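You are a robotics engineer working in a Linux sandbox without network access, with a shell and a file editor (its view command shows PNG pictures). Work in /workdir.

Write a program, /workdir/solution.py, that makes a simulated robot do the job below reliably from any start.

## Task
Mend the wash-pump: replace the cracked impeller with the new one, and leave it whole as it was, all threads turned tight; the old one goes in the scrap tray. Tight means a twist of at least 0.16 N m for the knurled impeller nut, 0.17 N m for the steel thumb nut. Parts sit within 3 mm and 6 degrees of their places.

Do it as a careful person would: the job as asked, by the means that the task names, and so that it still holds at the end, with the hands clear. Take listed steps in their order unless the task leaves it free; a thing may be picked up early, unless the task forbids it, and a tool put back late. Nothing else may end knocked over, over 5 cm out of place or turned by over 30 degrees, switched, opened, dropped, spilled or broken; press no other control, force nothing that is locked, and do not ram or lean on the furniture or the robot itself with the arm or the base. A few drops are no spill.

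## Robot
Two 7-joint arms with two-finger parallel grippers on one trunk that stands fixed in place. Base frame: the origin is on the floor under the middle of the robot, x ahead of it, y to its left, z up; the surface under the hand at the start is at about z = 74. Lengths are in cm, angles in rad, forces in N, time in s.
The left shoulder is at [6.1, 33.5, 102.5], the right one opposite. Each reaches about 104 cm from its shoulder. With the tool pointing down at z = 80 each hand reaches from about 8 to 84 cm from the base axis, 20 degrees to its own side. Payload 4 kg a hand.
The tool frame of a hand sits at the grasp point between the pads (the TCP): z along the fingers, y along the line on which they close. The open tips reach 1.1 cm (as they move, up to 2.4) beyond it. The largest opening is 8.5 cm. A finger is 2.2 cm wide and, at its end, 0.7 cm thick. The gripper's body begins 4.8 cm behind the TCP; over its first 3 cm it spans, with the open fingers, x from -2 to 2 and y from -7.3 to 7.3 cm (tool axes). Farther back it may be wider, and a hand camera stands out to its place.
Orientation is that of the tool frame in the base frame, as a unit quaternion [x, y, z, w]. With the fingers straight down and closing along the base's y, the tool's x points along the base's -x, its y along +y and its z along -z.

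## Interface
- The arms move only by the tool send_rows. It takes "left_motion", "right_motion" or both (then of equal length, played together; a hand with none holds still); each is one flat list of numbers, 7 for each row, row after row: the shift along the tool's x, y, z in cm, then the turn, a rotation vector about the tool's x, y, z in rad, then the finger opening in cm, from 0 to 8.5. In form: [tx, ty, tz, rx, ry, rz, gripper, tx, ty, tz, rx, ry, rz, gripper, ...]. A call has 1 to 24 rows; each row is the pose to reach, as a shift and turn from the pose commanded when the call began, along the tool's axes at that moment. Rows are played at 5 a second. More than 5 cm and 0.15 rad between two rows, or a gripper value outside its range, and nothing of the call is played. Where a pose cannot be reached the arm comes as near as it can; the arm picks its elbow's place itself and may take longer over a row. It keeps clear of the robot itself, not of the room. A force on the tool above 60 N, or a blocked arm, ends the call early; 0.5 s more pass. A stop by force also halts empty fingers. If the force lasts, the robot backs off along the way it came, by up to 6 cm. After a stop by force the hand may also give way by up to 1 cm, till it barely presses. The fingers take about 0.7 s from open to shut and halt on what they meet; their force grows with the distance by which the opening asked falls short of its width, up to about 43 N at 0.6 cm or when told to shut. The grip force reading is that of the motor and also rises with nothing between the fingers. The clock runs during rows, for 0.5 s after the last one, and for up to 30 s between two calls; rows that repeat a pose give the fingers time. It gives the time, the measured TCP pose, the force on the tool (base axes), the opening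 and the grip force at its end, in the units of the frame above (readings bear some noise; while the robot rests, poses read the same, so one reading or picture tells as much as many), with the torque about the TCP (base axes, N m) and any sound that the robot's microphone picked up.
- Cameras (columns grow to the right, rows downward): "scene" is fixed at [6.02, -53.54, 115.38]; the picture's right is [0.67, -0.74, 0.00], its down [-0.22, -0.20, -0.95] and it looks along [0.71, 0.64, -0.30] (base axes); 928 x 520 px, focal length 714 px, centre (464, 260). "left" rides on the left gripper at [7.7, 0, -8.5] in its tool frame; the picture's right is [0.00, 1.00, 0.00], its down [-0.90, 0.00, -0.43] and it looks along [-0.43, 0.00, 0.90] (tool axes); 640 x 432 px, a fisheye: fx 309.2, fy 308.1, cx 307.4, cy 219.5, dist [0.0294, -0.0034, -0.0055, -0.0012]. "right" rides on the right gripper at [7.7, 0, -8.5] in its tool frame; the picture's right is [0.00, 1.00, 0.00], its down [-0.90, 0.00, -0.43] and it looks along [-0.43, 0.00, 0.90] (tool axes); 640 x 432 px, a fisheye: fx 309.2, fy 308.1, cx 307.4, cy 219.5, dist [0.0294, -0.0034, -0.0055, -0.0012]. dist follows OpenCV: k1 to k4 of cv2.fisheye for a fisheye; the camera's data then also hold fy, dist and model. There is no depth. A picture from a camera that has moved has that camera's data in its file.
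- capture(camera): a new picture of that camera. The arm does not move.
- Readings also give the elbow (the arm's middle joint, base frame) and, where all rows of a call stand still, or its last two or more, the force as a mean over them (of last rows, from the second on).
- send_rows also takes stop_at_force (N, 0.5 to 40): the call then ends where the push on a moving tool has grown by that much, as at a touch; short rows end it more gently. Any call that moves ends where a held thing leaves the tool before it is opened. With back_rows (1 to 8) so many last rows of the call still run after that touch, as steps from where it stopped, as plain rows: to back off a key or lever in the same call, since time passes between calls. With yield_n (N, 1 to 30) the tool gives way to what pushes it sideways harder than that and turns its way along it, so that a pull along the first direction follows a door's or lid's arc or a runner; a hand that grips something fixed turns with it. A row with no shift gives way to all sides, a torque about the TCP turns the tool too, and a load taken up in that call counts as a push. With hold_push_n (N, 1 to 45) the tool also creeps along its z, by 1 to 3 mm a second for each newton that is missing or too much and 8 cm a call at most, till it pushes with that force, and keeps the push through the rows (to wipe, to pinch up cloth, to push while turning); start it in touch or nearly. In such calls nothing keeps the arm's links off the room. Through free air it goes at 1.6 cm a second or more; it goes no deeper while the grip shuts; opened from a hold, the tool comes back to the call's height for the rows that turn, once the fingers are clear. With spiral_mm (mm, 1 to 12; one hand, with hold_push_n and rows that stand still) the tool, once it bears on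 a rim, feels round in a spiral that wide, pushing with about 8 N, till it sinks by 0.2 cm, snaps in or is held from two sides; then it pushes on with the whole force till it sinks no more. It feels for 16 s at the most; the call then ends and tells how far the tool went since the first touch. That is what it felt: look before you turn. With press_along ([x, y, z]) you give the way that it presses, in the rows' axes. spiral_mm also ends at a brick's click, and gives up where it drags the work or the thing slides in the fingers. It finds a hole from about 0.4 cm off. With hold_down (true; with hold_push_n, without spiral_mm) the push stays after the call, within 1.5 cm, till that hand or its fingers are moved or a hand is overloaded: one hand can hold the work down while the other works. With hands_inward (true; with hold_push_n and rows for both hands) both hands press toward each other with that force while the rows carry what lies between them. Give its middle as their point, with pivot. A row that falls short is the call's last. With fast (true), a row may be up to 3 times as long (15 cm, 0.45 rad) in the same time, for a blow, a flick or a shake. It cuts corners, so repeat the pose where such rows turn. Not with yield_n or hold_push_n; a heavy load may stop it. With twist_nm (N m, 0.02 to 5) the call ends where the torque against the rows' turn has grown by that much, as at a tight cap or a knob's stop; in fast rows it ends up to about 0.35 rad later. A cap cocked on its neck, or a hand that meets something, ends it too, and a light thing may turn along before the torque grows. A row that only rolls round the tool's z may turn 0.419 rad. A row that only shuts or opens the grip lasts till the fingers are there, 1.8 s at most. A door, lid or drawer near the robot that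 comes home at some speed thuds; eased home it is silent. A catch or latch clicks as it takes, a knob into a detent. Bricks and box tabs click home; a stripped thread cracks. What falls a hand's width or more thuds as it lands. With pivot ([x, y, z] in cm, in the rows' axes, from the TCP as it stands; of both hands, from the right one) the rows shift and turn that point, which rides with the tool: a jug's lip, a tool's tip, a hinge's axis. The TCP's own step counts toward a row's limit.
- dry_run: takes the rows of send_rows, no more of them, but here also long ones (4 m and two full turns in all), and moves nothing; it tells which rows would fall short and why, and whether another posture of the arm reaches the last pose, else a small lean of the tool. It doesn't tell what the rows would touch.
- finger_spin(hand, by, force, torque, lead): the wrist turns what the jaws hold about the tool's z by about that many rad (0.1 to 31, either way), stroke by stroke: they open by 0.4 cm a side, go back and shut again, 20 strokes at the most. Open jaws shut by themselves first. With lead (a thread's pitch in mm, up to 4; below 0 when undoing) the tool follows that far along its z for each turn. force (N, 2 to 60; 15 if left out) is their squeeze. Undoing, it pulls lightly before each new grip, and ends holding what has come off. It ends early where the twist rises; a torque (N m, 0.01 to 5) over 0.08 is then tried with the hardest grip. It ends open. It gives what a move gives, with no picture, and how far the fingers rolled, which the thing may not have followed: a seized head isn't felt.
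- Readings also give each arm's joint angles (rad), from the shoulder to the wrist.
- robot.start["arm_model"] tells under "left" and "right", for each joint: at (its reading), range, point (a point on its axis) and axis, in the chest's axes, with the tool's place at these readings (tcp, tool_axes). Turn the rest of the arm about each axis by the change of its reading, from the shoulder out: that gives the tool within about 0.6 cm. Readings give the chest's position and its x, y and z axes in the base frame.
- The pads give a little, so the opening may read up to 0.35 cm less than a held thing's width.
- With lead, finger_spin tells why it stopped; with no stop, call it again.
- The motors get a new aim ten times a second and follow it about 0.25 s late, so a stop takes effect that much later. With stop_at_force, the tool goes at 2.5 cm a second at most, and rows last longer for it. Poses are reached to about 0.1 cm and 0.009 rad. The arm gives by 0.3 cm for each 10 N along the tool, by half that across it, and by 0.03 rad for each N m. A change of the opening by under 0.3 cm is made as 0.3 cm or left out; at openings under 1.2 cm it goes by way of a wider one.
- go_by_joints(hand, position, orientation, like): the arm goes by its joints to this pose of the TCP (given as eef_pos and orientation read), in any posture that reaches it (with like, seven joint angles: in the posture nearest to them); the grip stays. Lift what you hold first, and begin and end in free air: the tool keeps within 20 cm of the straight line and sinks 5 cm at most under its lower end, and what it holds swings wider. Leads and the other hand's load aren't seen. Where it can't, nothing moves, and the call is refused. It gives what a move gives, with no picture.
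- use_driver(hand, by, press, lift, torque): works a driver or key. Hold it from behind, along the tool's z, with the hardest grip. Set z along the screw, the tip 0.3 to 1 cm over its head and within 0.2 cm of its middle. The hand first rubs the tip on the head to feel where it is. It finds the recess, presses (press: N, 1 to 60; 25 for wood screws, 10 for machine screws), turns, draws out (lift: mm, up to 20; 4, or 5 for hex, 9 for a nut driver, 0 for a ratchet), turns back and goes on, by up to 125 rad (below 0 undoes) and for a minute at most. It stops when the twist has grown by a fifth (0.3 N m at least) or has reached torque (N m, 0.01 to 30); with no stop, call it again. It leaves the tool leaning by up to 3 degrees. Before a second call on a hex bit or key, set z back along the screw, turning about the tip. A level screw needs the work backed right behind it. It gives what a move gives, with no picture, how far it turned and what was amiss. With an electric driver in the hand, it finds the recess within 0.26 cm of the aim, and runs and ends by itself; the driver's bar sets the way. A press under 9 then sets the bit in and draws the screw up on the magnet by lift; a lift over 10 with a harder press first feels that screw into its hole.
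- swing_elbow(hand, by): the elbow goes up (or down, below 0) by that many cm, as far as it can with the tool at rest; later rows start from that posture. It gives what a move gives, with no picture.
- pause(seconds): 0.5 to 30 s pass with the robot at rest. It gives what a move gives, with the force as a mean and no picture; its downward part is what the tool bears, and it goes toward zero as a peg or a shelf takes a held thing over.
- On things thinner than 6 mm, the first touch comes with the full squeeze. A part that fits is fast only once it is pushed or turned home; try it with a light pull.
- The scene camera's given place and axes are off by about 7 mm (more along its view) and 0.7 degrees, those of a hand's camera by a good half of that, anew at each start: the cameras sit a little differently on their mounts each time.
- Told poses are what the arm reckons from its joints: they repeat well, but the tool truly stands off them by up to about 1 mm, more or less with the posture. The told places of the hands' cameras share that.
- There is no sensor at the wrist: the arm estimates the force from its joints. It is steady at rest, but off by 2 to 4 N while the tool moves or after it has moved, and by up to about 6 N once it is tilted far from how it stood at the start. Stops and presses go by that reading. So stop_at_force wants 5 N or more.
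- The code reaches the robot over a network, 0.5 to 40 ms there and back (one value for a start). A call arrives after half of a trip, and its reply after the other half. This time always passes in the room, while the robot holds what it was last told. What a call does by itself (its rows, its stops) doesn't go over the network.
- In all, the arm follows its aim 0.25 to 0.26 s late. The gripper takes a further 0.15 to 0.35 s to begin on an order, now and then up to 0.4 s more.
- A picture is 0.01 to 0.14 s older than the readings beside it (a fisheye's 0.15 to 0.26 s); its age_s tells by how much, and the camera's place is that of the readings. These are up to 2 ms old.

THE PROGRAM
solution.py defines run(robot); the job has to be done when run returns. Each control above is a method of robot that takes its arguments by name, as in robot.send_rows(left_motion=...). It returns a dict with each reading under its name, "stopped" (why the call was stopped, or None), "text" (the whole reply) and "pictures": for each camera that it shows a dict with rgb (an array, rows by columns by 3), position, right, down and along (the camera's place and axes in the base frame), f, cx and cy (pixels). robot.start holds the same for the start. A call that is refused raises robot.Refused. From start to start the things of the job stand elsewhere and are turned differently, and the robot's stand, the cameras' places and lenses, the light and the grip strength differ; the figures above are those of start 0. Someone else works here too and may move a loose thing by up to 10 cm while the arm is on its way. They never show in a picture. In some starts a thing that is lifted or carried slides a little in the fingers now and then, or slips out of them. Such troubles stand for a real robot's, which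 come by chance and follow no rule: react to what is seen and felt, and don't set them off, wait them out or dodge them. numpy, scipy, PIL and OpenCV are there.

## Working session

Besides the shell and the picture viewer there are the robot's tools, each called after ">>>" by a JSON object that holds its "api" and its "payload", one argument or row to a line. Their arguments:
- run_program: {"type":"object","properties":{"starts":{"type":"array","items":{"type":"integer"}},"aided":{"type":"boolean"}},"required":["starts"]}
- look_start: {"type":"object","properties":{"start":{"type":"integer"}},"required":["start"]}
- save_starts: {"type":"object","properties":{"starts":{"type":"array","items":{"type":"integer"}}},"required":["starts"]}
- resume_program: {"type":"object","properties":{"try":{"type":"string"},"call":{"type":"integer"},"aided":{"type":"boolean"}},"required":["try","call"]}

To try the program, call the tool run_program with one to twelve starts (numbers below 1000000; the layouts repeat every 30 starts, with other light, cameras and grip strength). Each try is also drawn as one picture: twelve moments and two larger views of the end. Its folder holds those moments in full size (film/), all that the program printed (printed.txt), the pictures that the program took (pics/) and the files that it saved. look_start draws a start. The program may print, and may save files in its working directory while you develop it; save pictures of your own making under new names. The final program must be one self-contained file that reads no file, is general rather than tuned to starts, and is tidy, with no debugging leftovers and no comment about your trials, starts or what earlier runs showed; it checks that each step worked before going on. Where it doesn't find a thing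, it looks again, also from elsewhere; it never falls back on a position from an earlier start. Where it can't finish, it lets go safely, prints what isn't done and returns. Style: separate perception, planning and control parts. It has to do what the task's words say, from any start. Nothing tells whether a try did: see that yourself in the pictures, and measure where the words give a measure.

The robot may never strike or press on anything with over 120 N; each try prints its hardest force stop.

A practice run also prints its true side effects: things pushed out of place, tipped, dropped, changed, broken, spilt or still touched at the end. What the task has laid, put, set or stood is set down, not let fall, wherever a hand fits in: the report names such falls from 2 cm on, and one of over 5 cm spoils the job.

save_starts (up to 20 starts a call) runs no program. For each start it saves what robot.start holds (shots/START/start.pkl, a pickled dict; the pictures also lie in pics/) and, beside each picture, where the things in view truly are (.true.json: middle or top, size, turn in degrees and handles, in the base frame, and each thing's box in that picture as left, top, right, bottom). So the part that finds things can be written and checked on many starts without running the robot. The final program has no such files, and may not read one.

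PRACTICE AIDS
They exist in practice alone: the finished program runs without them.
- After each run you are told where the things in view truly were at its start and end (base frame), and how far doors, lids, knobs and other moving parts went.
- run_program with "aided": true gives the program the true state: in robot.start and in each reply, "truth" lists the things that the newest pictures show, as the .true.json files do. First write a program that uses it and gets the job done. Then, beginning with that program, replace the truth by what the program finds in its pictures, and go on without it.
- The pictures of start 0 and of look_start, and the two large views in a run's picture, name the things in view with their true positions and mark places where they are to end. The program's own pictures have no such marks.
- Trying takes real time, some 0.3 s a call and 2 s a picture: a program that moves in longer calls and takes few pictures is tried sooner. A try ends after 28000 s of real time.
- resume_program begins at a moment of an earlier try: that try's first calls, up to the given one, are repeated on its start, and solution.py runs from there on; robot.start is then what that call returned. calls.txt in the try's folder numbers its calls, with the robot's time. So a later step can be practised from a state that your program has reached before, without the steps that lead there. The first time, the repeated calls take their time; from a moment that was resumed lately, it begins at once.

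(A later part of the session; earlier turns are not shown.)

View /workdir/shots/0/pics/000_scene.png

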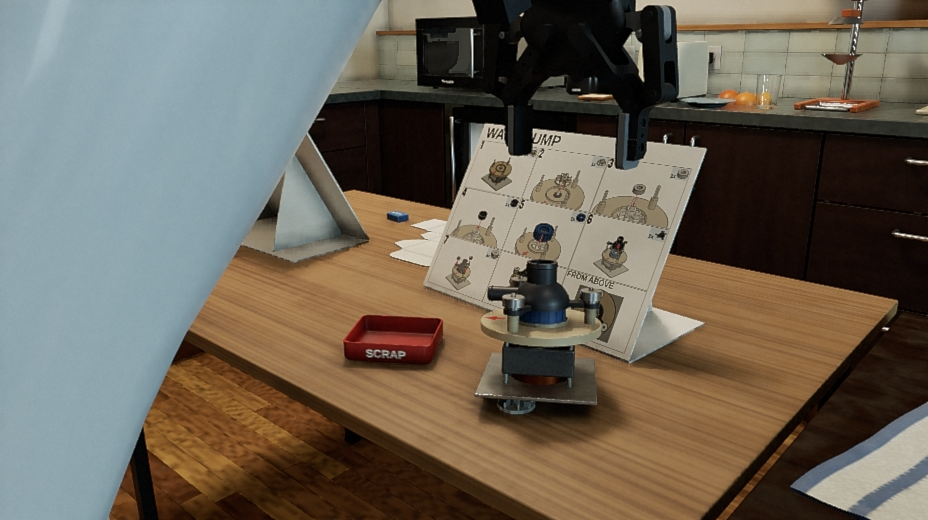

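```bash
cd /workdir; python3 -c "
import json,pickle
for s in range(30):
    d=json.load(open(f'shots/{s}/pics/000_scene.true.json'))
    st=pickle.load(open(f'shots/{s}/start.pkl','rb'))
    print('---',s, st['left_eef_pos'], st['right_eef_pos'], st['chest position'], st['pictures']['scene']['position'])
    for t in d['things']:
        if t['name'] in('scrap',): continue
        print('   ',t['name'],t.get('centre'),t.get('size'),t.get('yaw'),t.get('tilt'),t.get('foot_top_z'), 'box' in t)
" | head -300
```

```text
--- 0 [44.5, 11.51, 111.36] [48.44, -24.76, 107.47] [0.01, -0.01, 102.47] [  6.02 -53.54 115.38]
    wash pump motor [69.9, -7.0, 80.8] [15.6, 14.4, 11.9] -147.0 7 [73.9, 87.7] True
    new impeller [64.1, -7.9, 74.9] [4.4, 4.2, 1.8] -107.0 0 [74.0, 75.8] True
    diffuser ring [70.1, -6.8, 83.4] [6.0, 6.0, 2.0] -147.0 7 [82.1, 84.8] True
    pump cover [70.6, -6.7, 87.0] [12.2, 13.3, 5.2] -147.0 7 [83.6, 90.3] True
    steel thumb nut [73.5, -11.5, 85.7] [2.5, 2.4, 1.4] -147.0 7 [84.8, 86.5] True
    steel thumb nut [73.0, -1.5, 85.1] [2.5, 2.4, 1.4] -147.0 7 [84.2, 85.9] True
    steel thumb nut [64.6, -6.9, 86.3] [2.5, 2.4, 1.4] -147.0 7 [85.5, 87.2] True
    scrap tray [65.7, 14.5, 75.4] [12.0, 10.0, 2.8] -57.0 0 [74.0, 76.8] True
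--- 1 [44.21, 12.61, 111.43] [46.36, -28.34, 106.13] [0.01, 0.01, 102.49] [ 13.55 101.51 111.28]
    wash pump motor [60.1, -15.5, 80.0] [15.6, 14.4, 11.9] -83.0 0 [74.0, 85.9] True
    new impeller [60.4, -30.4, 74.9] [4.4, 4.2, 1.8] -86.0 0 [74.0, 75.8] True
    diffuser ring [60.1, -15.5, 82.6] [6.0, 6.0, 2.0] -83.0 0 [81.6, 83.6] True
    pump cover [60.4, -15.5, 86.2] [12.2, 13.3, 5.2] -83.0 0 [83.6, 88.8] True
    steel thumb nut [65.9, -14.8, 84.9] [2.5, 2.4, 1.4] -83.0 0 [84.2, 85.6] True
    steel thumb nut [56.7, -10.8, 84.9] [2.5, 2.4, 1.4] -83.0 0 [84.2, 85.6] True
    steel thumb nut [57.8, -20.8, 84.9] [2.5, 2.4, 1.4] -83.0 0 [84.2, 85.6] True
--- 2 [37.62, 1.23, 111.62] [44.23, -31.51, 105.13] [-0.01, 0.02, 102.49] [ 12.31 -68.27 132.69]
    wash pump motor [69.0, -22.0, 80.0] [15.6, 14.4, 11.9] -96.0 0 [74.0, 85.9] True
    new impeller [71.1, -39.2, 74.9] [4.4, 4.2, 1.8] -81.0 0 [74.0, 75.8] True
    diffuser ring [69.0, -22.0, 82.6] [6.0, 6.0, 2.0] -96.0 0 [81.6, 83.6] True
    pump cover [69.3, -22.0, 86.2] [12.2, 13.3, 5.2] -96.0 0 [83.6, 88.8] True
    steel thumb nut [74.8, -22.6, 84.9] [2.5, 2.4, 1.4] -96.0 0 [84.2, 85.6] True
    steel thumb nut [66.7, -16.7, 84.9] [2.5, 2.4, 1.4] -96.0 0 [84.2, 85.6] True
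    steel thumb nut [65.6, -26.7, 84.9] [2.5, 2.4, 1.4] -96.0 0 [84.2, 85.6] True
--- 3 [54.31, 2.1, 106.44] [43.7, -32.28, 108.1] [-0.01, -0.01, 102.5] [ 47.58 -70.03 145.15]
    wash pump motor [65.4, -23.6, 80.8] [15.6, 14.4, 11.9] -32.0 7 [73.9, 87.7] True
    diffuser ring [65.1, -23.4, 83.4] [6.0, 6.0, 2.0] -32.0 7 [82.1, 84.8] True
    pump cover [64.9, -23.0, 87.0] [12.2, 13.3, 5.2] -32.0 7 [83.6, 90.3] True
    steel thumb nut [67.9, -18.3, 85.7] [2.5, 2.4, 1.4] -32.0 7 [84.8, 86.6] True
    steel thumb nut [59.1, -23.1, 85.1] [2.5, 2.4, 1.4] -32.0 7 [84.2, 85.9] True
    steel thumb nut [67.6, -28.4, 86.3] [2.5, 2.4, 1.4] -32.0 7 [85.5, 87.2] True
    scrap tray [70.2, 6.9, 75.4] [12.0, 10.0, 2.8] 53.0 0 [74.0, 76.8] True
--- 4 [44.5, 11.45, 108.58] [43.82, -32.09, 111.84] [-0.0, -0.01, 102.48] [ 44.89 -73.85 151.87]
    wash pump motor [70.2, -17.2, 80.0] [15.6, 14.4, 11.9] -123.0 0 [74.0, 85.9] True
    new impeller [62.8, -41.9, 74.9] [4.4, 4.2, 1.8] -107.0 0 [74.0, 75.8] True
    diffuser ring [70.2, -17.2, 82.6] [6.0, 6.0, 2.0] -123.0 0 [81.6, 83.6] True
    pump cover [70.4, -17.3, 86.2] [12.2, 13.3, 5.2] -123.0 0 [83.6, 88.8] True
    steel thumb nut [75.0, -20.3, 84.9] [2.5, 2.4, 1.4] -123.0 0 [84.2, 85.6] True
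    steel thumb nut [70.5, -11.4, 84.9] [2.5, 2.4, 1.4] -123.0 0 [84.2, 85.6] True
    steel thumb nut [65.0, -19.9, 84.9] [2.5, 2.4, 1.4] -123.0 0 [84.2, 85.6] True
--- 5 [37.46, 3.67, 105.55] [47.72, -50.57, 104.51] [0.01, -0.01, 102.49] [ 34.86  34.16 147.81]
    wash pump motor [65.7, -28.3, 80.0] [15.6, 14.4, 11.9] -109.0 0 [74.0, 85.9] True
    new impeller [68.2, -42.6, 74.9] [4.4, 4.2, 1.8] -105.0 0 [74.0, 75.8] True
    diffuser ring [65.7, -28.3, 82.6] [6.0, 6.0, 2.0] -109.0 0 [81.6, 83.6] True
    pump cover [65.9, -28.4, 86.2] [12.2, 13.3, 5.2] -109.0 0 [83.6, 88.8] True
    steel thumb nut [71.2, -30.2, 84.9] [2.5, 2.4, 1.4] -109.0 0 [84.2, 85.6] True
    steel thumb nut [64.6, -22.6, 84.9] [2.5, 2.4, 1.4] -109.0 0 [84.2, 85.6] True
    steel thumb nut [61.3, -32.1, 84.9] [2.5, 2.4, 1.4] -109.0 0 [84.2, 85.6] True
    scrap tray [66.5, 1.7, 75.4] [12.0, 10.0, 2.8] -143.0 0 [74.0, 76.8] True
--- 6 [54.24, 3.31, 109.92] [55.06, -46.13, 101.73] [-0.01, 0.0, 102.5] [ 47.53 -32.75 166.93]
    wash pump motor [73.3, -31.7, 80.3] [15.6, 14.4, 11.9] -123.0 3 [73.9, 86.7] True
    new impeller [77.7, -39.6, 74.9] [4.4, 4.2, 1.8] -125.0 1 [74.0, 75.8] True
    diffuser ring [73.2, -31.6, 82.9] [6.0, 6.0, 2.0] -123.0 3 [81.8, 84.1] True
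    pump cover [73.2, -31.6, 86.5] [12.2, 13.3, 5.2] -123.0 3 [83.6, 89.5] True
    knurled impeller nut [73.0, -31.5, 85.5] [2.4, 2.3, 1.3] -123.0 3 [84.8, 86.2] True
    steel thumb nut [77.9, -34.7, 85.5] [2.5, 2.4, 1.4] -123.0 3 [84.8, 86.3] True
    steel thumb nut [73.4, -25.8, 85.0] [2.5, 2.4, 1.4] -123.0 3 [84.3, 85.8] True
    steel thumb nut [67.9, -34.1, 85.0] [2.5, 2.4, 1.4] -123.0 3 [84.3, 85.8] True
    scrap tray [76.0, -8.3, 75.4] [12.0, 10.0, 2.8] 111.0 0 [74.0, 76.8] True
--- 7 [45.02, 9.56, 107.23] [46.28, -28.5, 105.37] [0.02, -0.01, 102.49] [ 29.67 -15.17 203.65]
    wash pump motor [67.9, -11.9, 80.8] [15.6, 14.4, 11.9] -50.0 8 [73.9, 87.8] True
    new impeller [62.6, -13.2, 74.9] [4.4, 4.2, 1.8] -98.0 0 [74.0, 75.8] False
    pump cover [68.7, -11.2, 86.9] [12.2, 13.3, 5.2] -50.0 8 [83.4, 90.5] True
    knurled impeller nut [68.4, -11.4, 85.9] [2.4, 2.3, 1.3] -50.0 8 [85.1, 86.7] True
    steel thumb nut [72.8, -7.8, 84.8] [2.5, 2.4, 1.4] -50.0 8 [84.0, 85.7] True
    steel thumb nut [63.0, -9.4, 86.1] [2.5, 2.4, 1.4] -50.0 8 [85.2, 87.0] True
    steel thumb nut [69.4, -17.1, 86.1] [2.5, 2.4, 1.4] -50.0 8 [85.2, 87.0] True
    scrap tray [62.6, 18.7, 75.4] [12.0, 10.0, 2.8] -113.0 0 [74.0, 76.8] True
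--- 8 [37.56, -2.45, 103.75] [49.24, -51.21, 105.57] [-0.01, 0.01, 102.47] [ 47.73 -22.35 173.88]
    wash pump motor [67.1, -29.1, 80.8] [15.6, 14.4, 11.9] -88.0 7 [73.9, 87.6] True
    new impeller [63.4, -35.8, 76.1] [4.4, 4.2, 1.8] -55.0 93 [73.0, 79.2] True
    diffuser ring [67.1, -28.8, 83.4] [6.0, 6.0, 2.0] -88.0 7 [82.0, 84.7] True
    pump cover [67.3, -28.4, 86.9] [12.2, 13.3, 5.2] -88.0 7 [83.6, 90.2] True
    knurled impeller nut [67.1, -28.5, 85.9] [2.4, 2.3, 1.3] -88.0 7 [85.1, 86.7] True
    steel thumb nut [72.9, -28.3, 85.6] [2.5, 2.4, 1.4] -88.0 7 [84.8, 86.5] True
    steel thumb nut [64.0, -23.7, 85.1] [2.5, 2.4, 1.4] -88.0 7 [84.2, 85.9] True
    steel thumb nut [64.3, -33.6, 86.2] [2.5, 2.4, 1.4] -88.0 7 [85.4, 87.1] True
    scrap tray [70.4, -3.3, 75.4] [12.0, 10.0, 2.8] 141.0 0 [74.0, 76.8] True
--- 9 [37.6, -0.84, 104.07] [47.93, -43.92, 102.0] [-0.01, 0.01, 102.47] [ 32.52  23.45 159.69]
    wash pump motor [64.9, -28.4, 80.0] [15.6, 14.4, 11.9] -108.0 0 [74.0, 85.9] True
    new impeller [62.0, -38.2, 74.9] [4.4, 4.2, 1.8] -74.0 0 [74.0, 75.8] True
    diffuser ring [64.9, -28.4, 82.6] [6.0, 6.0, 2.0] -108.0 0 [81.6, 83.6] True
    pump cover [65.1, -28.5, 86.2] [12.2, 13.3, 5.2] -108.0 0 [83.6, 88.8] True
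    steel thumb nut [70.4, -30.2, 84.9] [2.5, 2.4, 1.4] -108.0 0 [84.2, 85.6] True
    steel thumb nut [63.7, -22.7, 84.9] [2.5, 2.4, 1.4] -108.0 0 [84.2, 85.6] True
    steel thumb nut [60.6, -32.3, 84.9] [2.5, 2.4, 1.4] -108.0 0 [84.2, 85.6] True
    scrap tray [66.4, 4.9, 75.4] [12.0, 10.0, 2.8] 145.0 0 [74.0, 76.8] True
--- 10 [43.7, 14.37, 111.34] [47.1, -27.11, 103.57] [-0.01, 0.01, 102.49] [ 33.92  10.36 174.09]
    wash pump motor [65.1, -8.9, 80.0] [15.6, 14.4, 11.9] -128.0 0 [74.0, 85.9] True
    new impeller [58.9, -35.8, 74.9] [4.4, 4.2, 1.8] -90.0 0 [74.0, 75.8] True
    diffuser ring [65.1, -8.9, 82.6] [6.0, 6.0, 2.0] -128.0 0 [81.6, 83.6] True
    pump cover [65.3, -9.1, 86.2] [12.2, 13.3, 5.2] -128.0 0 [83.6, 88.8] True
    knurled impeller nut [65.1, -8.9, 85.1] [2.4, 2.3, 1.3] -128.0 0 [84.5, 85.8] True
    steel thumb nut [69.7, -12.5, 84.9] [2.5, 2.4, 1.4] -128.0 0 [84.2, 85.6] True
    steel thumb nut [65.9, -3.2, 84.9] [2.5, 2.4, 1.4] -128.0 0 [84.2, 85.6] True
    steel thumb nut [59.8, -11.1, 84.9] [2.5, 2.4, 1.4] -128.0 0 [84.2, 85.6] True
--- 11 [50.86, 19.12, 102.35] [41.67, -19.44, 107.16] [-0.0, 0.0, 102.46] [ 36.33 -56.2  155.18]
    wash pump motor [63.5, 1.8, 80.0] [15.6, 14.4, 11.9] -84.0 0 [74.0, 85.9] True
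    new impeller [61.6, -25.4, 74.9] [4.4, 4.2, 1.8] -92.0 0 [74.0, 75.8] True
    diffuser ring [63.5, 1.8, 82.6] [6.0, 6.0, 2.0] -84.0 0 [81.6, 83.6] True
    pump cover [63.8, 1.8, 86.2] [12.2, 13.3, 5.2] -84.0 0 [83.6, 88.8] True
    steel thumb nut [69.3, 2.4, 84.9] [2.5, 2.4, 1.4] -84.0 0 [84.2, 85.6] True
    steel thumb nut [60.1, 6.4, 84.9] [2.5, 2.4, 1.4] -84.0 0 [84.2, 85.6] True
    steel thumb nut [61.2, -3.5, 84.9] [2.5, 2.4, 1.4] -84.0 0 [84.2, 85.6] True
    scrap tray [78.9, 11.4, 75.4] [12.0, 10.0, 2.8] -87.0 0 [74.0, 76.8] True
--- 12 [37.59, -2.7, 110.19] [45.18, -43.03, 103.74] [-0.0, 0.01, 102.47] [ 41.89  22.36 158.65]
    wash pump motor [70.6, -34.5, 80.0] [15.6, 14.4, 11.9] -71.0 0 [74.0, 85.9] True
    new impeller [61.5, -41.2, 74.9] [4.4, 4.2, 1.8] -86.0 0 [74.0, 75.8] True
    diffuser ring [70.6, -34.5, 82.6] [6.0, 6.0, 2.0] -71.0 0 [81.6, 83.6] True
    pump cover [70.8, -34.4, 86.2] [12.2, 13.3, 5.2] -71.0 0 [83.6, 88.8] True
    steel thumb nut [76.1, -32.6, 84.9] [2.5, 2.4, 1.4] -71.0 0 [84.2, 85.6] True
    steel thumb nut [66.2, -30.7, 84.9] [2.5, 2.4, 1.4] -71.0 0 [84.2, 85.6] True
    steel thumb nut [69.5, -40.2, 84.9] [2.5, 2.4, 1.4] -71.0 0 [84.2, 85.6] True
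--- 13 [45.15, 8.66, 103.2] [38.82, -24.69, 110.56] [0.02, -0.01, 102.47] [ 12.09 -95.56 153.  ]
    wash pump motor [71.0, -10.9, 80.0] [15.6, 14.4, 11.9] -98.0 0 [74.0, 85.9] True
    new impeller [69.6, -22.9, 74.9] [4.4, 4.2, 1.8] -67.0 0 [74.0, 75.8] True
    diffuser ring [71.0, -10.9, 82.6] [6.0, 6.0, 2.0] -98.0 0 [81.6, 83.6] True
    pump cover [71.2, -11.0, 86.2] [12.2, 13.3, 5.2] -98.0 0 [83.6, 88.8] True
    steel thumb nut [76.7, -11.8, 84.9] [2.5, 2.4, 1.4] -98.0 0 [84.2, 85.6] True
    steel thumb nut [68.8, -5.6, 84.9] [2.5, 2.4, 1.4] -98.0 0 [84.2, 85.6] True
    steel thumb nut [67.4, -15.5, 84.9] [2.5, 2.4, 1.4] -98.0 0 [84.2, 85.6] True
    scrap tray [70.1, 17.3, 75.4] [12.0, 10.0, 2.8] -123.0 0 [74.0, 76.8] True
--- 14 [44.24, 12.48, 108.04] [50.5, -20.0, 104.27] [0.01, -0.01, 102.5] [ 48.46   7.44 166.41]
    wash pump motor [66.6, -6.2, 80.0] [15.6, 14.4, 11.9] -86.0 0 [74.0, 85.9] True
    new impeller [72.7, -20.2, 74.9] [4.4, 4.2, 1.8] -80.0 0 [74.0, 75.8] True
    diffuser ring [66.6, -6.2, 82.6] [6.0, 6.0, 2.0] -86.0 0 [81.6, 83.6] True
    pump cover [66.8, -6.2, 86.2] [12.2, 13.3, 5.2] -86.0 0 [83.6, 88.8] True
    knurled impeller nut [66.6, -6.2, 85.1] [2.4, 2.3, 1.3] -86.0 0 [84.5, 85.8] True
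    steel thumb nut [72.3, -5.9, 84.9] [2.5, 2.4, 1.4] -86.0 0 [84.2, 85.6] True
    steel thumb nut [63.3, -1.4, 84.9] [2.5, 2.4, 1.4] -86.0 0 [84.2, 85.6] True
    steel thumb nut [64.0, -11.4, 84.9] [2.5, 2.4, 1.4] -86.0 0 [84.2, 85.6] True
    scrap tray [68.7, 12.0, 75.4] [12.0, 10.0, 2.8] -109.0 0 [74.0, 76.8] True
--- 15 [44.69, 10.7, 110.69] [45.53, -29.66, 103.86] [0.02, -0.01, 102.47] [   7.99 -103.12  149.56]
    wash pump motor [67.6, -14.7, 80.0] [15.6, 14.4, 11.9] -124.0 0 [74.0, 85.9] True
    new impeller [60.1, -41.0, 74.9] [4.4, 4.2, 1.8] -112.0 0 [74.0, 75.8] True
    diffuser ring [67.6, -14.7, 82.6] [6.0, 6.0, 2.0] -124.0 0 [81.6, 83.6] True
    pump cover [67.8, -14.9, 86.2] [12.2, 13.3, 5.2] -124.0 0 [83.6, 88.8] True
    steel thumb nut [72.4, -18.0, 84.9] [2.5, 2.4, 1.4] -124.0 0 [84.2, 85.6] True
    steel thumb nut [68.0, -8.9, 84.9] [2.5, 2.4, 1.4] -124.0 0 [84.2, 85.6] True
    steel thumb nut [62.4, -17.3, 84.9] [2.5, 2.4, 1.4] -124.0 0 [84.2, 85.6] True
    scrap tray [69.5, 4.3, 75.4] [12.0, 10.0, 2.8] -83.0 0 [74.0, 76.8] True
--- 16 [37.54, 2.99, 104.83] [50.09, -42.38, 104.97] [-0.01, 0.01, 102.49] [ 47.47 -32.13 173.71]
    wash pump motor [74.4, -24.0, 80.0] [15.6, 14.4, 11.9] -26.0 0 [74.0, 85.9] True
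    new impeller [82.2, -36.2, 74.9] [4.4, 4.2, 1.8] -80.0 0 [74.0, 75.8] True
    diffuser ring [74.4, -24.0, 82.6] [6.0, 6.0, 2.0] -26.0 0 [81.6, 83.6] True
    pump cover [74.5, -23.8, 86.2] [12.2, 13.3, 5.2] -26.0 0 [83.6, 88.8] True
    knurled impeller nut [74.4, -24.0, 85.1] [2.4, 2.3, 1.3] -26.0 0 [84.5, 85.8] True
    steel thumb nut [77.0, -18.8, 84.9] [2.5, 2.4, 1.4] -26.0 0 [84.2, 85.6] True
    steel thumb nut [68.6, -24.4, 84.9] [2.5, 2.4, 1.4] -26.0 0 [84.2, 85.6] True
    steel thumb nut [77.6, -28.9, 84.9] [2.5, 2.4, 1.4] -26.0 0 [84.2, 85.6] True
    scrap tray [65.2, -3.4, 75.4] [12.0, 10.0, 2.8] -72.0 0 [74.0, 76.8] True
--- 17 [45.01, 9.44, 112.0] [47.42, -26.76, 105.03] [-0.02, -0.0, 102.47] [  -7.47 -133.36  171.55]
    wash pump motor [65.4, -9.0, 80.0] [15.6, 14.4, 11.9] -106.0 0 [74.0, 85.9] True
    new impeller [54.7, -36.7, 74.9] [4.4, 4.2, 1.8] -101.0 0 [74.0, 75.8] True
    diffuser ring [65.4, -9.0, 82.6] [6.0, 6.0, 2.0] -106.0 0 [81.6, 83.6] True
    pump cover [65.7, -9.0, 86.2] [12.2, 13.3, 5.2] -106.0 0 [83.6, 88.8] True
    steel thumb nut [71.0, -10.6, 84.9] [2.5, 2.4, 1.4] -106.0 0 [84.2, 85.6] True
    steel thumb nut [64.1, -3.3, 84.9] [2.5, 2.4, 1.4] -106.0 0 [84.2, 85.6] True
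    steel thumb nut [61.2, -12.9, 84.9] [2.5, 2.4, 1.4] -106.0 0 [84.2, 85.6] True
    scrap tray [64.3, 12.0, 75.4] [12.0, 10.0, 2.8] -118.0 0 [74.0, 76.8] True
--- 18 [37.34, 4.78, 103.49] [37.56, -44.12, 112.29] [0.0, 0.01, 102.49] [ 46.66 -73.09 155.67]
    wash pump motor [66.6, -28.1, 80.9] [15.6, 14.4, 11.9] -62.0 8 [73.9, 87.8] True
    diffuser ring [66.5, -27.8, 83.5] [6.0, 6.0, 2.0] -62.0 8 [82.1, 84.9] True
    pump cover [66.5, -27.3, 87.0] [12.2, 13.3, 5.2] -62.0 8 [83.6, 90.4] True
    steel thumb nut [71.5, -24.8, 85.7] [2.5, 2.4, 1.4] -62.0 8 [84.9, 86.6] True
    steel thumb nut [61.4, -24.5, 85.1] [2.5, 2.4, 1.4] -62.0 8 [84.2, 85.9] True
    steel thumb nut [66.1, -33.3, 86.4] [2.5, 2.4, 1.4] -62.0 8 [85.6, 87.3] True
    scrap tray [67.2, -1.6, 75.4] [12.0, 10.0, 2.8] 106.0 0 [74.0, 76.8] True
--- 19 [54.3, 2.45, 109.44] [45.11, -43.6, 104.49] [-0.0, -0.02, 102.47] [ 35.68 -72.65 142.61]
    wash pump motor [75.3, -24.7, 80.7] [15.6, 14.4, 11.9] -116.0 6 [73.9, 87.5] True
    new impeller [71.5, -30.8, 74.9] [4.4, 4.2, 1.8] -97.0 0 [74.0, 75.8] True
    diffuser ring [75.4, -24.4, 83.3] [6.0, 6.0, 2.0] -116.0 6 [82.0, 84.6] True
    pump cover [75.8, -24.2, 86.9] [12.2, 13.3, 5.2] -116.0 6 [83.6, 90.1] True
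    steel thumb nut [80.7, -26.8, 85.6] [2.5, 2.4, 1.4] -116.0 6 [84.8, 86.4] True
    steel thumb nut [75.1, -18.5, 85.0] [2.5, 2.4, 1.4] -116.0 6 [84.2, 85.9] True
    steel thumb nut [70.7, -27.5, 86.1] [2.5, 2.4, 1.4] -116.0 6 [85.3, 86.9] True
    scrap tray [71.9, 10.2, 75.4] [12.0, 10.0, 2.8] -82.0 0 [74.0, 76.8] True
--- 20 [45.44, -6.78, 107.29] [33.54, -50.95, 106.28] [0.0, -0.01, 102.48] [  37.05 -100.21  181.79]
    wash pump motor [70.0, -42.3, 80.9] [15.6, 14.4, 11.9] -58.0 9 [73.8, 87.9] True
    new impeller [67.5, -46.5, 74.9] [4.4, 4.2, 1.8] -76.0 0 [74.0, 75.8] False
    diffuser ring [70.4, -42.1, 83.4] [6.0, 6.0, 2.0] -58.0 9 [82.0, 84.9] True
    pump cover [71.1, -41.7, 87.0] [12.2, 13.3, 5.2] -58.0 9 [83.4, 90.6] True
    steel thumb nut [75.6, -38.9, 84.8] [2.5, 2.4, 1.4] -58.0 9 [83.9, 85.7] True
    steel thumb nut [65.6, -39.2, 86.2] [2.5, 2.4, 1.4] -58.0 9 [85.3, 87.0] True
    steel thumb nut [70.9, -47.7, 86.2] [2.5, 2.4, 1.4] -58.0 9 [85.3, 87.0] True
    scrap tray [68.5, -5.4, 75.4] [12.0, 10.0, 2.8] 50.0 0 [74.0, 76.8] True
--- 21 [50.52, 20.23, 104.05] [51.23, -18.27, 103.16] [-0.0, 0.01, 102.48] [ 23.36 -85.79 171.28]
    wash pump motor [64.0, -3.5, 80.0] [15.6, 14.4, 11.9] -48.0 0 [74.0, 85.9] True
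    new impeller [67.4, -26.7, 74.9] [4.4, 4.2, 1.8] -97.0 0 [74.0, 75.8] True
    diffuser ring [64.0, -3.5, 82.6] [6.0, 6.0, 2.0] -48.0 0 [81.6, 83.6] True
    pump cover [64.1, -3.3, 86.2] [12.2, 13.3, 5.2] -48.0 0 [83.6, 88.8] True
    steel thumb nut [68.2, 0.4, 84.9] [2.5, 2.4, 1.4] -48.0 0 [84.2, 85.6] True
    steel thumb nut [58.4, -1.7, 84.9] [2.5, 2.4, 1.4] -48.0 0 [84.2, 85.6] True
    steel thumb nut [65.2, -9.1, 84.9] [2.5, 2.4, 1.4] -48.0 0 [84.2, 85.6] True
    scrap tray [62.4, 27.5, 75.4] [12.0, 10.0, 2.8] -53.0 0 [74.0, 76.8] True
--- 22 [53.84, 7.78, 105.29] [43.69, -32.37, 111.52] [-0.01, -0.0, 102.49] [  -0.95 -181.04  194.09]
    wash pump motor [64.7, -24.3, 80.3] [15.6, 14.4, 11.9] -124.0 3 [74.0, 86.6] True
    new impeller [61.3, -32.8, 74.9] [4.4, 4.2, 1.8] -93.0 1 [74.0, 75.9] True
    diffuser ring [64.8, -24.2, 82.9] [6.0, 6.0, 2.0] -124.0 3 [81.8, 84.1] True
    pump cover [65.1, -24.2, 86.5] [12.2, 13.3, 5.2] -124.0 3 [83.6, 89.4] True
    steel thumb nut [69.7, -27.3, 85.2] [2.5, 2.4, 1.4] -124.0 3 [84.5, 86.0] True
    steel thumb nut [65.2, -18.3, 85.0] [2.5, 2.4, 1.4] -124.0 3 [84.2, 85.7] True
    steel thumb nut [59.7, -26.7, 85.5] [2.5, 2.4, 1.4] -124.0 3 [84.7, 86.2] True
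    scrap tray [69.2, 2.6, 75.4] [12.0, 10.0, 2.8] -32.0 0 [74.0, 76.8] True
--- 23 [49.79, 21.73, 104.48] [43.15, -15.88, 105.33] [0.01, 0.01, 102.49] [ 47.74 -61.03 155.17]
    wash pump motor [68.4, -4.4, 80.0] [15.6, 14.4, 11.9] -75.0 0 [74.0, 85.9] True
    new impeller [73.3, -29.6, 74.9] [4.4, 4.2, 1.8] -93.0 0 [74.0, 75.8] True
    diffuser ring [68.4, -4.4, 82.6] [6.0, 6.0, 2.0] -75.0 0 [81.6, 83.6] True
    pump cover [68.7, -4.3, 86.2] [12.2, 13.3, 5.2] -75.0 0 [83.6, 88.8] True
    steel thumb nut [74.0, -2.9, 84.9] [2.5, 2.4, 1.4] -75.0 0 [84.2, 85.6] True
    steel thumb nut [64.3, -0.3, 84.9] [2.5, 2.4, 1.4] -75.0 0 [84.2, 85.6] True
    steel thumb nut [66.9, -10.0, 84.9] [2.5, 2.4, 1.4] -75.0 0 [84.2, 85.6] True
    scrap tray [77.0, 14.9, 75.4] [12.0, 10.0, 2.8] -74.0 0 [74.0, 76.8] True
--- 24 [52.58, 14.0, 103.38] [49.7, -22.07, 102.18] [-0.02, 0.01, 102.48] [ 32.25 -10.72 176.08]
    wash pump motor [61.9, -4.5, 80.0] [15.6, 14.4, 11.9] -108.0 0 [74.0, 85.9] True
    new impeller [66.2, -21.1, 74.9] [4.4, 4.2, 1.8] -101.0 0 [74.0, 75.8] True
    diffuser ring [61.9, -4.5, 82.6] [6.0, 6.0, 2.0] -108.0 0 [81.6, 83.6] True
    pump cover [62.2, -4.6, 86.2] [12.2, 13.3, 5.2] -108.0 0 [83.6, 88.8] True
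    knurled impeller nut [61.9, -4.5, 85.1] [2.4, 2.3, 1.3] -108.0 0 [84.5, 85.8] True
    steel thumb nut [67.4, -6.3, 84.9] [2.5, 2.4, 1.4] -108.0 0 [84.2, 85.6] True
    steel thumb nut [60.7, 1.2, 84.9] [2.5, 2.4, 1.4] -108.0 0 [84.2, 85.6] True
    steel thumb nut [57.6, -8.4, 84.9] [2.5, 2.4, 1.4] -108.0 0 [84.2, 85.6] True
    scrap tray [72.9, 16.2, 75.4] [12.0, 10.0, 2.8] -57.0 0 [74.0, 76.8] True
    wash pump leaflet [84.7, -23.7, 87.3] [42.0, 19.3, 26.5] -93.0 0 [74.0, 100.5] True
--- 25 [42.76, 17.03, 105.9] [47.78, -25.92, 106.87] [0.0, -0.0, 102.49] [  8.08 -98.91 150.5 ]
    wash pump motor [69.7, -8.0, 80.0] [15.6, 14.4, 11.9] -49.0 0 [74.0, 85.9] True
    new impeller [79.0, -31.4, 74.9] [4.4, 4.2, 1.8] -77.0 0 [74.0, 75.8] True
    diffuser ring [69.7, -8.0, 82.6] [6.0, 6.0, 2.0] -49.0 0 [81.6, 83.6] True
    pump cover [69.9, -7.9, 86.2] [12.2, 13.3, 5.2] -49.0 0 [83.6, 88.8] True
    steel thumb nut [74.1, -4.2, 84.9] [2.5, 2.4, 1.4] -49.0 0 [84.2, 85.6] True
    steel thumb nut [64.3, -6.1, 84.9] [2.5, 2.4, 1.4] -49.0 0 [84.2, 85.6] True
    steel thumb nut [70.8, -13.7, 84.9] [2.5, 2.4, 1.4] -49.0 0 [84.2, 85.6] True
    scrap tray [61.7, 15.8, 75.4] [12.0, 10.0, 2.8] -80.0 0 [74.0, 76.8] True
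--- 26 [53.19, 11.25, 102.29] [41.54, -35.1, 107.7] [-0.01, -0.0, 102.49] [ 50.63  45.81 150.99]
    wash pump motor [71.7, -21.1, 80.0] [15.6, 14.4, 11.9] -75.0 0 [74.0, 85.9] True
    new impeller [78.1, -33.4, 74.9] [4.4, 4.2, 1.8] -91.0 0 [74.0, 75.8] True
    diffuser ring [71.7, -21.1, 82.6] [6.0, 6.0, 2.0] -75.0 0 [81.6, 83.6] True
    pump cover [71.9, -21.1, 86.2] [12.2, 13.3, 5.2] -75.0 0 [83.6, 88.8] True
    steel thumb nut [77.3, -19.6, 84.9] [2.5, 2.4, 1.4] -74.0 0 [84.2, 85.6] True
    steel thumb nut [67.5, -17.1, 84.9] [2.5, 2.4, 1.4] -74.0 0 [84.2, 85.6] True
    steel thumb nut [70.2, -26.8, 84.9] [2.5, 2.4, 1.4] -74.0 0 [84.2, 85.6] True
    scrap tray [70.4, 8.3, 75.4] [12.0, 10.0, 2.8] 117.0 0 [74.0, 76.8] True
--- 27 [50.7, 19.66, 104.17] [45.29, -30.01, 106.65] [-0.01, -0.01, 102.47] [1.5330e+01 2.0000e-01 2.0237e+02]
    wash pump motor [68.2, -6.7, 81.1] [15.6, 14.4, 11.9] -98.0 10 [73.9, 88.3] True
    diffuser ring [68.3, -6.3, 83.7] [6.0, 6.0, 2.0] -98.0 10 [82.2, 85.2] False
    pump cover [68.6, -5.7, 87.2] [12.2, 13.3, 5.2] -98.0 10 [83.6, 90.9] True
    knurled impeller nut [68.3, -5.8, 86.2] [2.4, 2.3, 1.3] -98.0 10 [85.4, 87.1] True
    steel thumb nut [74.1, -6.7, 86.0] [2.5, 2.4, 1.4] -98.0 10 [85.1, 86.9] True
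    steel thumb nut [66.1, -0.6, 85.1] [2.5, 2.4, 1.4] -98.0 10 [84.2, 86.0] True
    steel thumb nut [64.8, -10.4, 86.8] [2.5, 2.4, 1.4] -98.0 10 [85.9, 87.7] True
    scrap tray [62.3, 11.6, 75.4] [12.0, 10.0, 2.8] 29.0 0 [74.0, 76.8] True
--- 28 [50.07, 21.13, 105.44] [41.16, -20.47, 108.24] [-0.01, -0.02, 102.49] [ 28.56 -56.85 154.36]
    wash pump motor [66.6, -5.2, 80.0] [15.6, 14.4, 11.9] -75.0 0 [74.0, 85.9] True
    new impeller [65.3, -28.8, 74.9] [4.4, 4.2, 1.8] -81.0 0 [74.0, 75.8] True
    diffuser ring [66.6, -5.2, 82.6] [6.0, 6.0, 2.0] -75.0 0 [81.6, 83.6] True
    pump cover [66.8, -5.1, 86.2] [12.2, 13.3, 5.2] -75.0 0 [83.6, 88.8] True
    steel thumb nut [72.2, -3.7, 84.9] [2.5, 2.4, 1.4] -75.0 0 [84.2, 85.6] True
    steel thumb nut [62.4, -1.1, 84.9] [2.5, 2.4, 1.4] -75.0 0 [84.2, 85.6] True
    steel thumb nut [65.1, -10.8, 84.9] [2.5, 2.4, 1.4] -75.0 0 [84.2, 85.6] True
--- 29 [43.18, 15.64, 109.58] [47.97, -25.52, 105.12] [0.0, -0.01, 102.49] [ 22.92 -20.65 197.49]
    wash pump motor [67.5, -10.8, 80.9] [15.6, 14.4, 11.9] -104.0 9 [73.8, 87.9] True
    diffuser ring [67.1, -10.7, 83.5] [6.0, 6.0, 2.0] -104.0 9 [82.0, 85.0] True
    pump cover [66.8, -10.6, 87.1] [12.2, 13.3, 5.2] -104.0 9 [83.4, 90.7] True
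    knurled impeller nut [66.7, -10.6, 86.0] [2.4, 2.3, 1.3] -104.0 9 [85.2, 86.8] True
    steel thumb nut [72.3, -12.0, 86.7] [2.5, 2.4, 1.4] -104.0 9 [85.8, 87.6] True
    steel thumb nut [65.2, -5.0, 85.3] [2.5, 2.4, 1.4] -104.0 9 [84.4, 86.1] True
    steel thumb nut [62.8, -14.8, 85.3] [2.5, 2.4, 1.4] -104.0 9 [84.4, 86.2] True
    scrap tray [71.3, 16.5, 75.4] [12.0, 10.0, 2.8] 106.0 0 [74.0, 76.8] True
```

```bash
cd /workdir; mkdir -p my; python3 -c "
from PIL import Image, ImageDraw
for k in range(3):
    W=Image.new('RGB',(464*4,260*3))
    for i in range(10):
        s=k*10+i
        im=Image.open(f'shots/{s}/pics/000_scene.png').resize((464,260))
        ImageDraw.Draw(im).text((4,4),str(s),fill=(255,255,0))
        W.paste(im,((i%4)*464,(i//4)*260))
    W.save(f'my/sc{k}.png')
"
```

```text
(no output)
```

View /workdir/my/sc0.png

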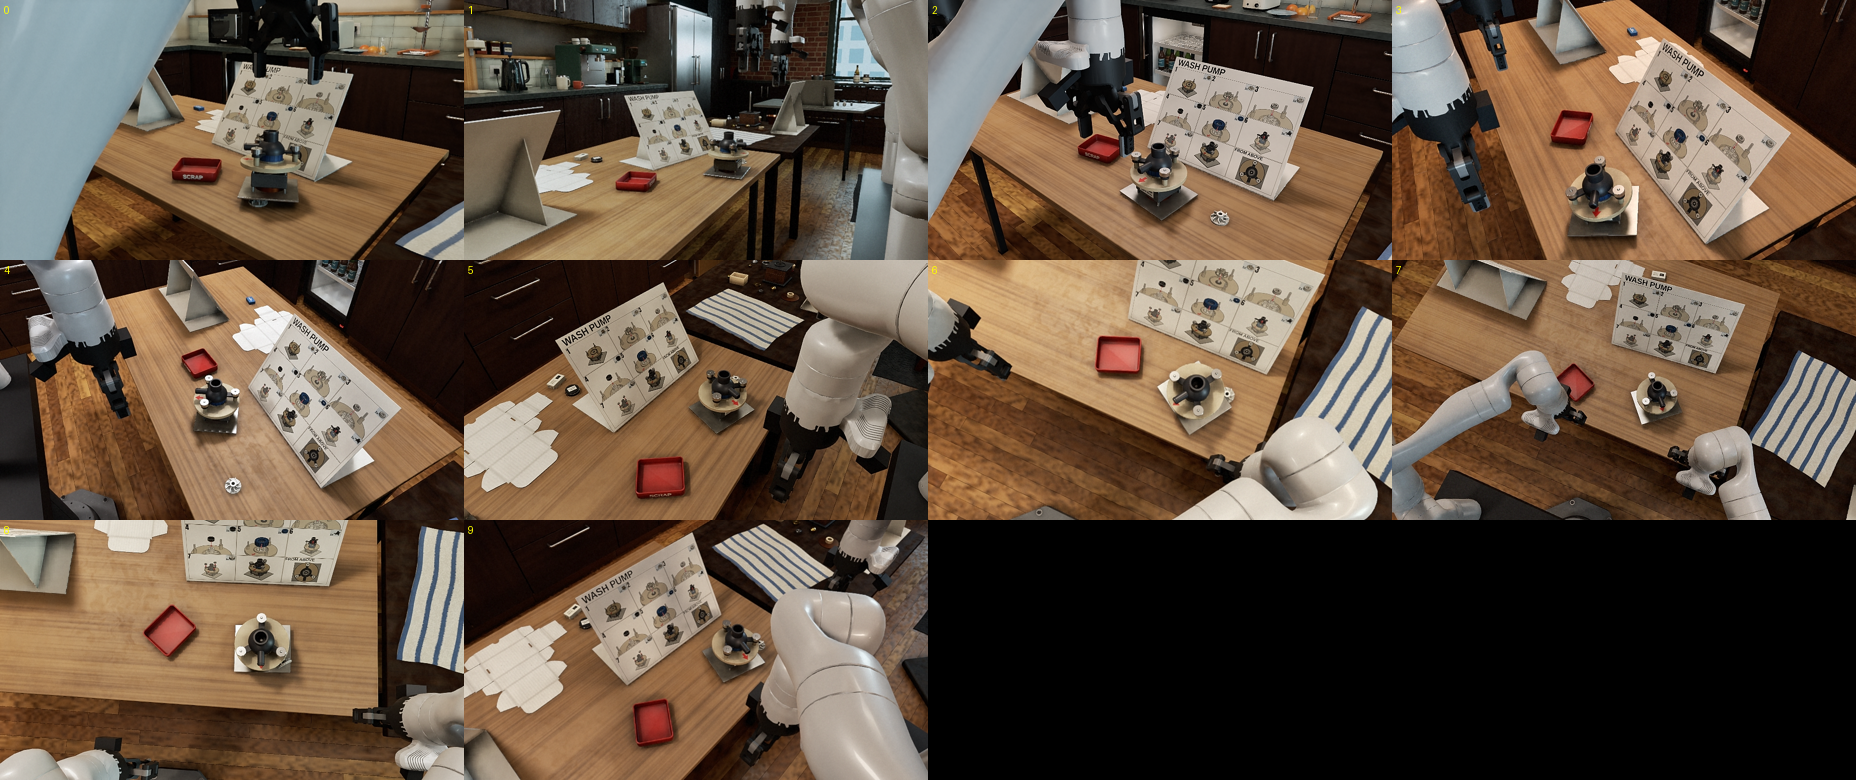

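View /workdir/my/sc1.png

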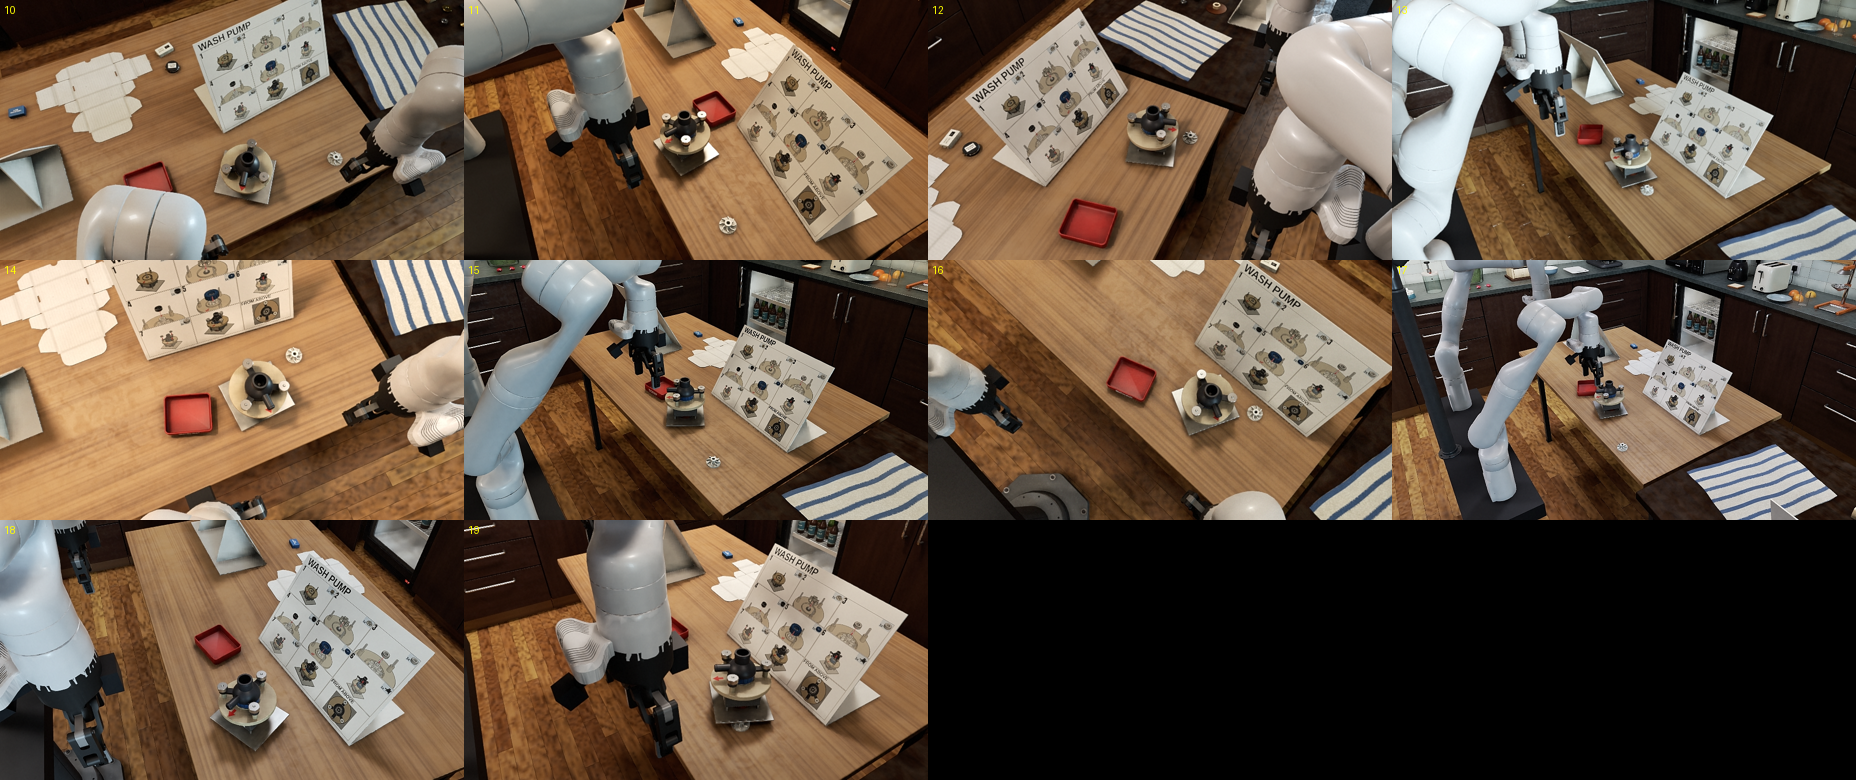

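View /workdir/my/sc2.png

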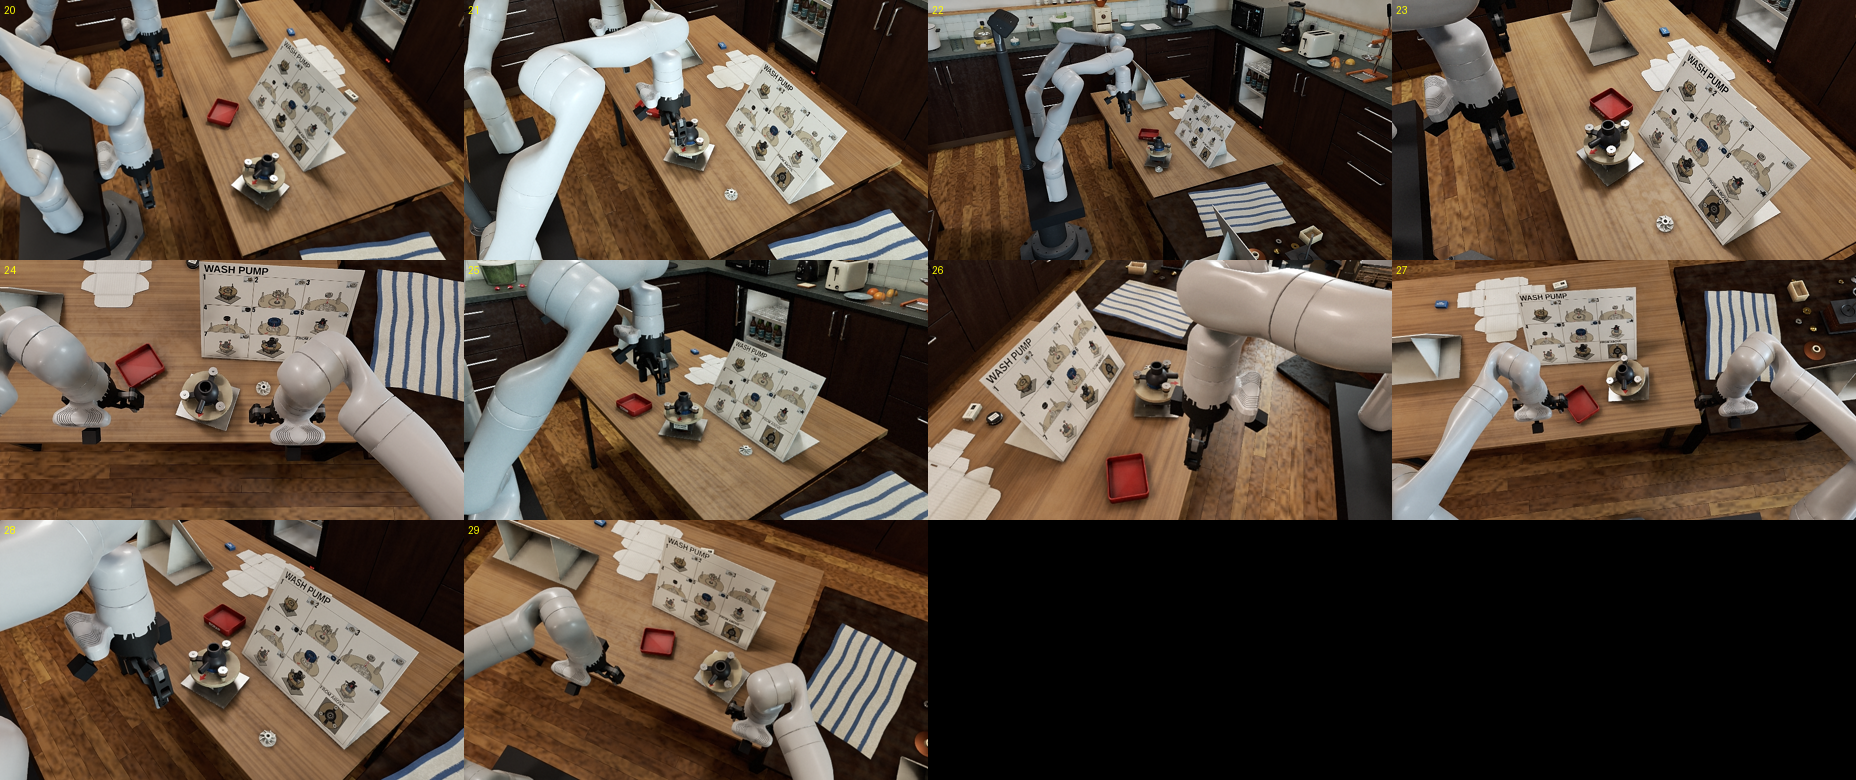

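```bash
cd /workdir; python3 -c "
from PIL import Image
im=Image.open('shots/2/pics/000_scene.png').crop((360,90,800,480)); im.resize((im.width*3,im.height*3),Image.LANCZOS).save('my/a.png')
im=Image.open('shots/3/pics/000_scene.png').crop((320,70,820,500)); im.resize((im.width*3,im.height*3),Image.LANCZOS).save('my/b.png')
"
```

```text
(no output)
```

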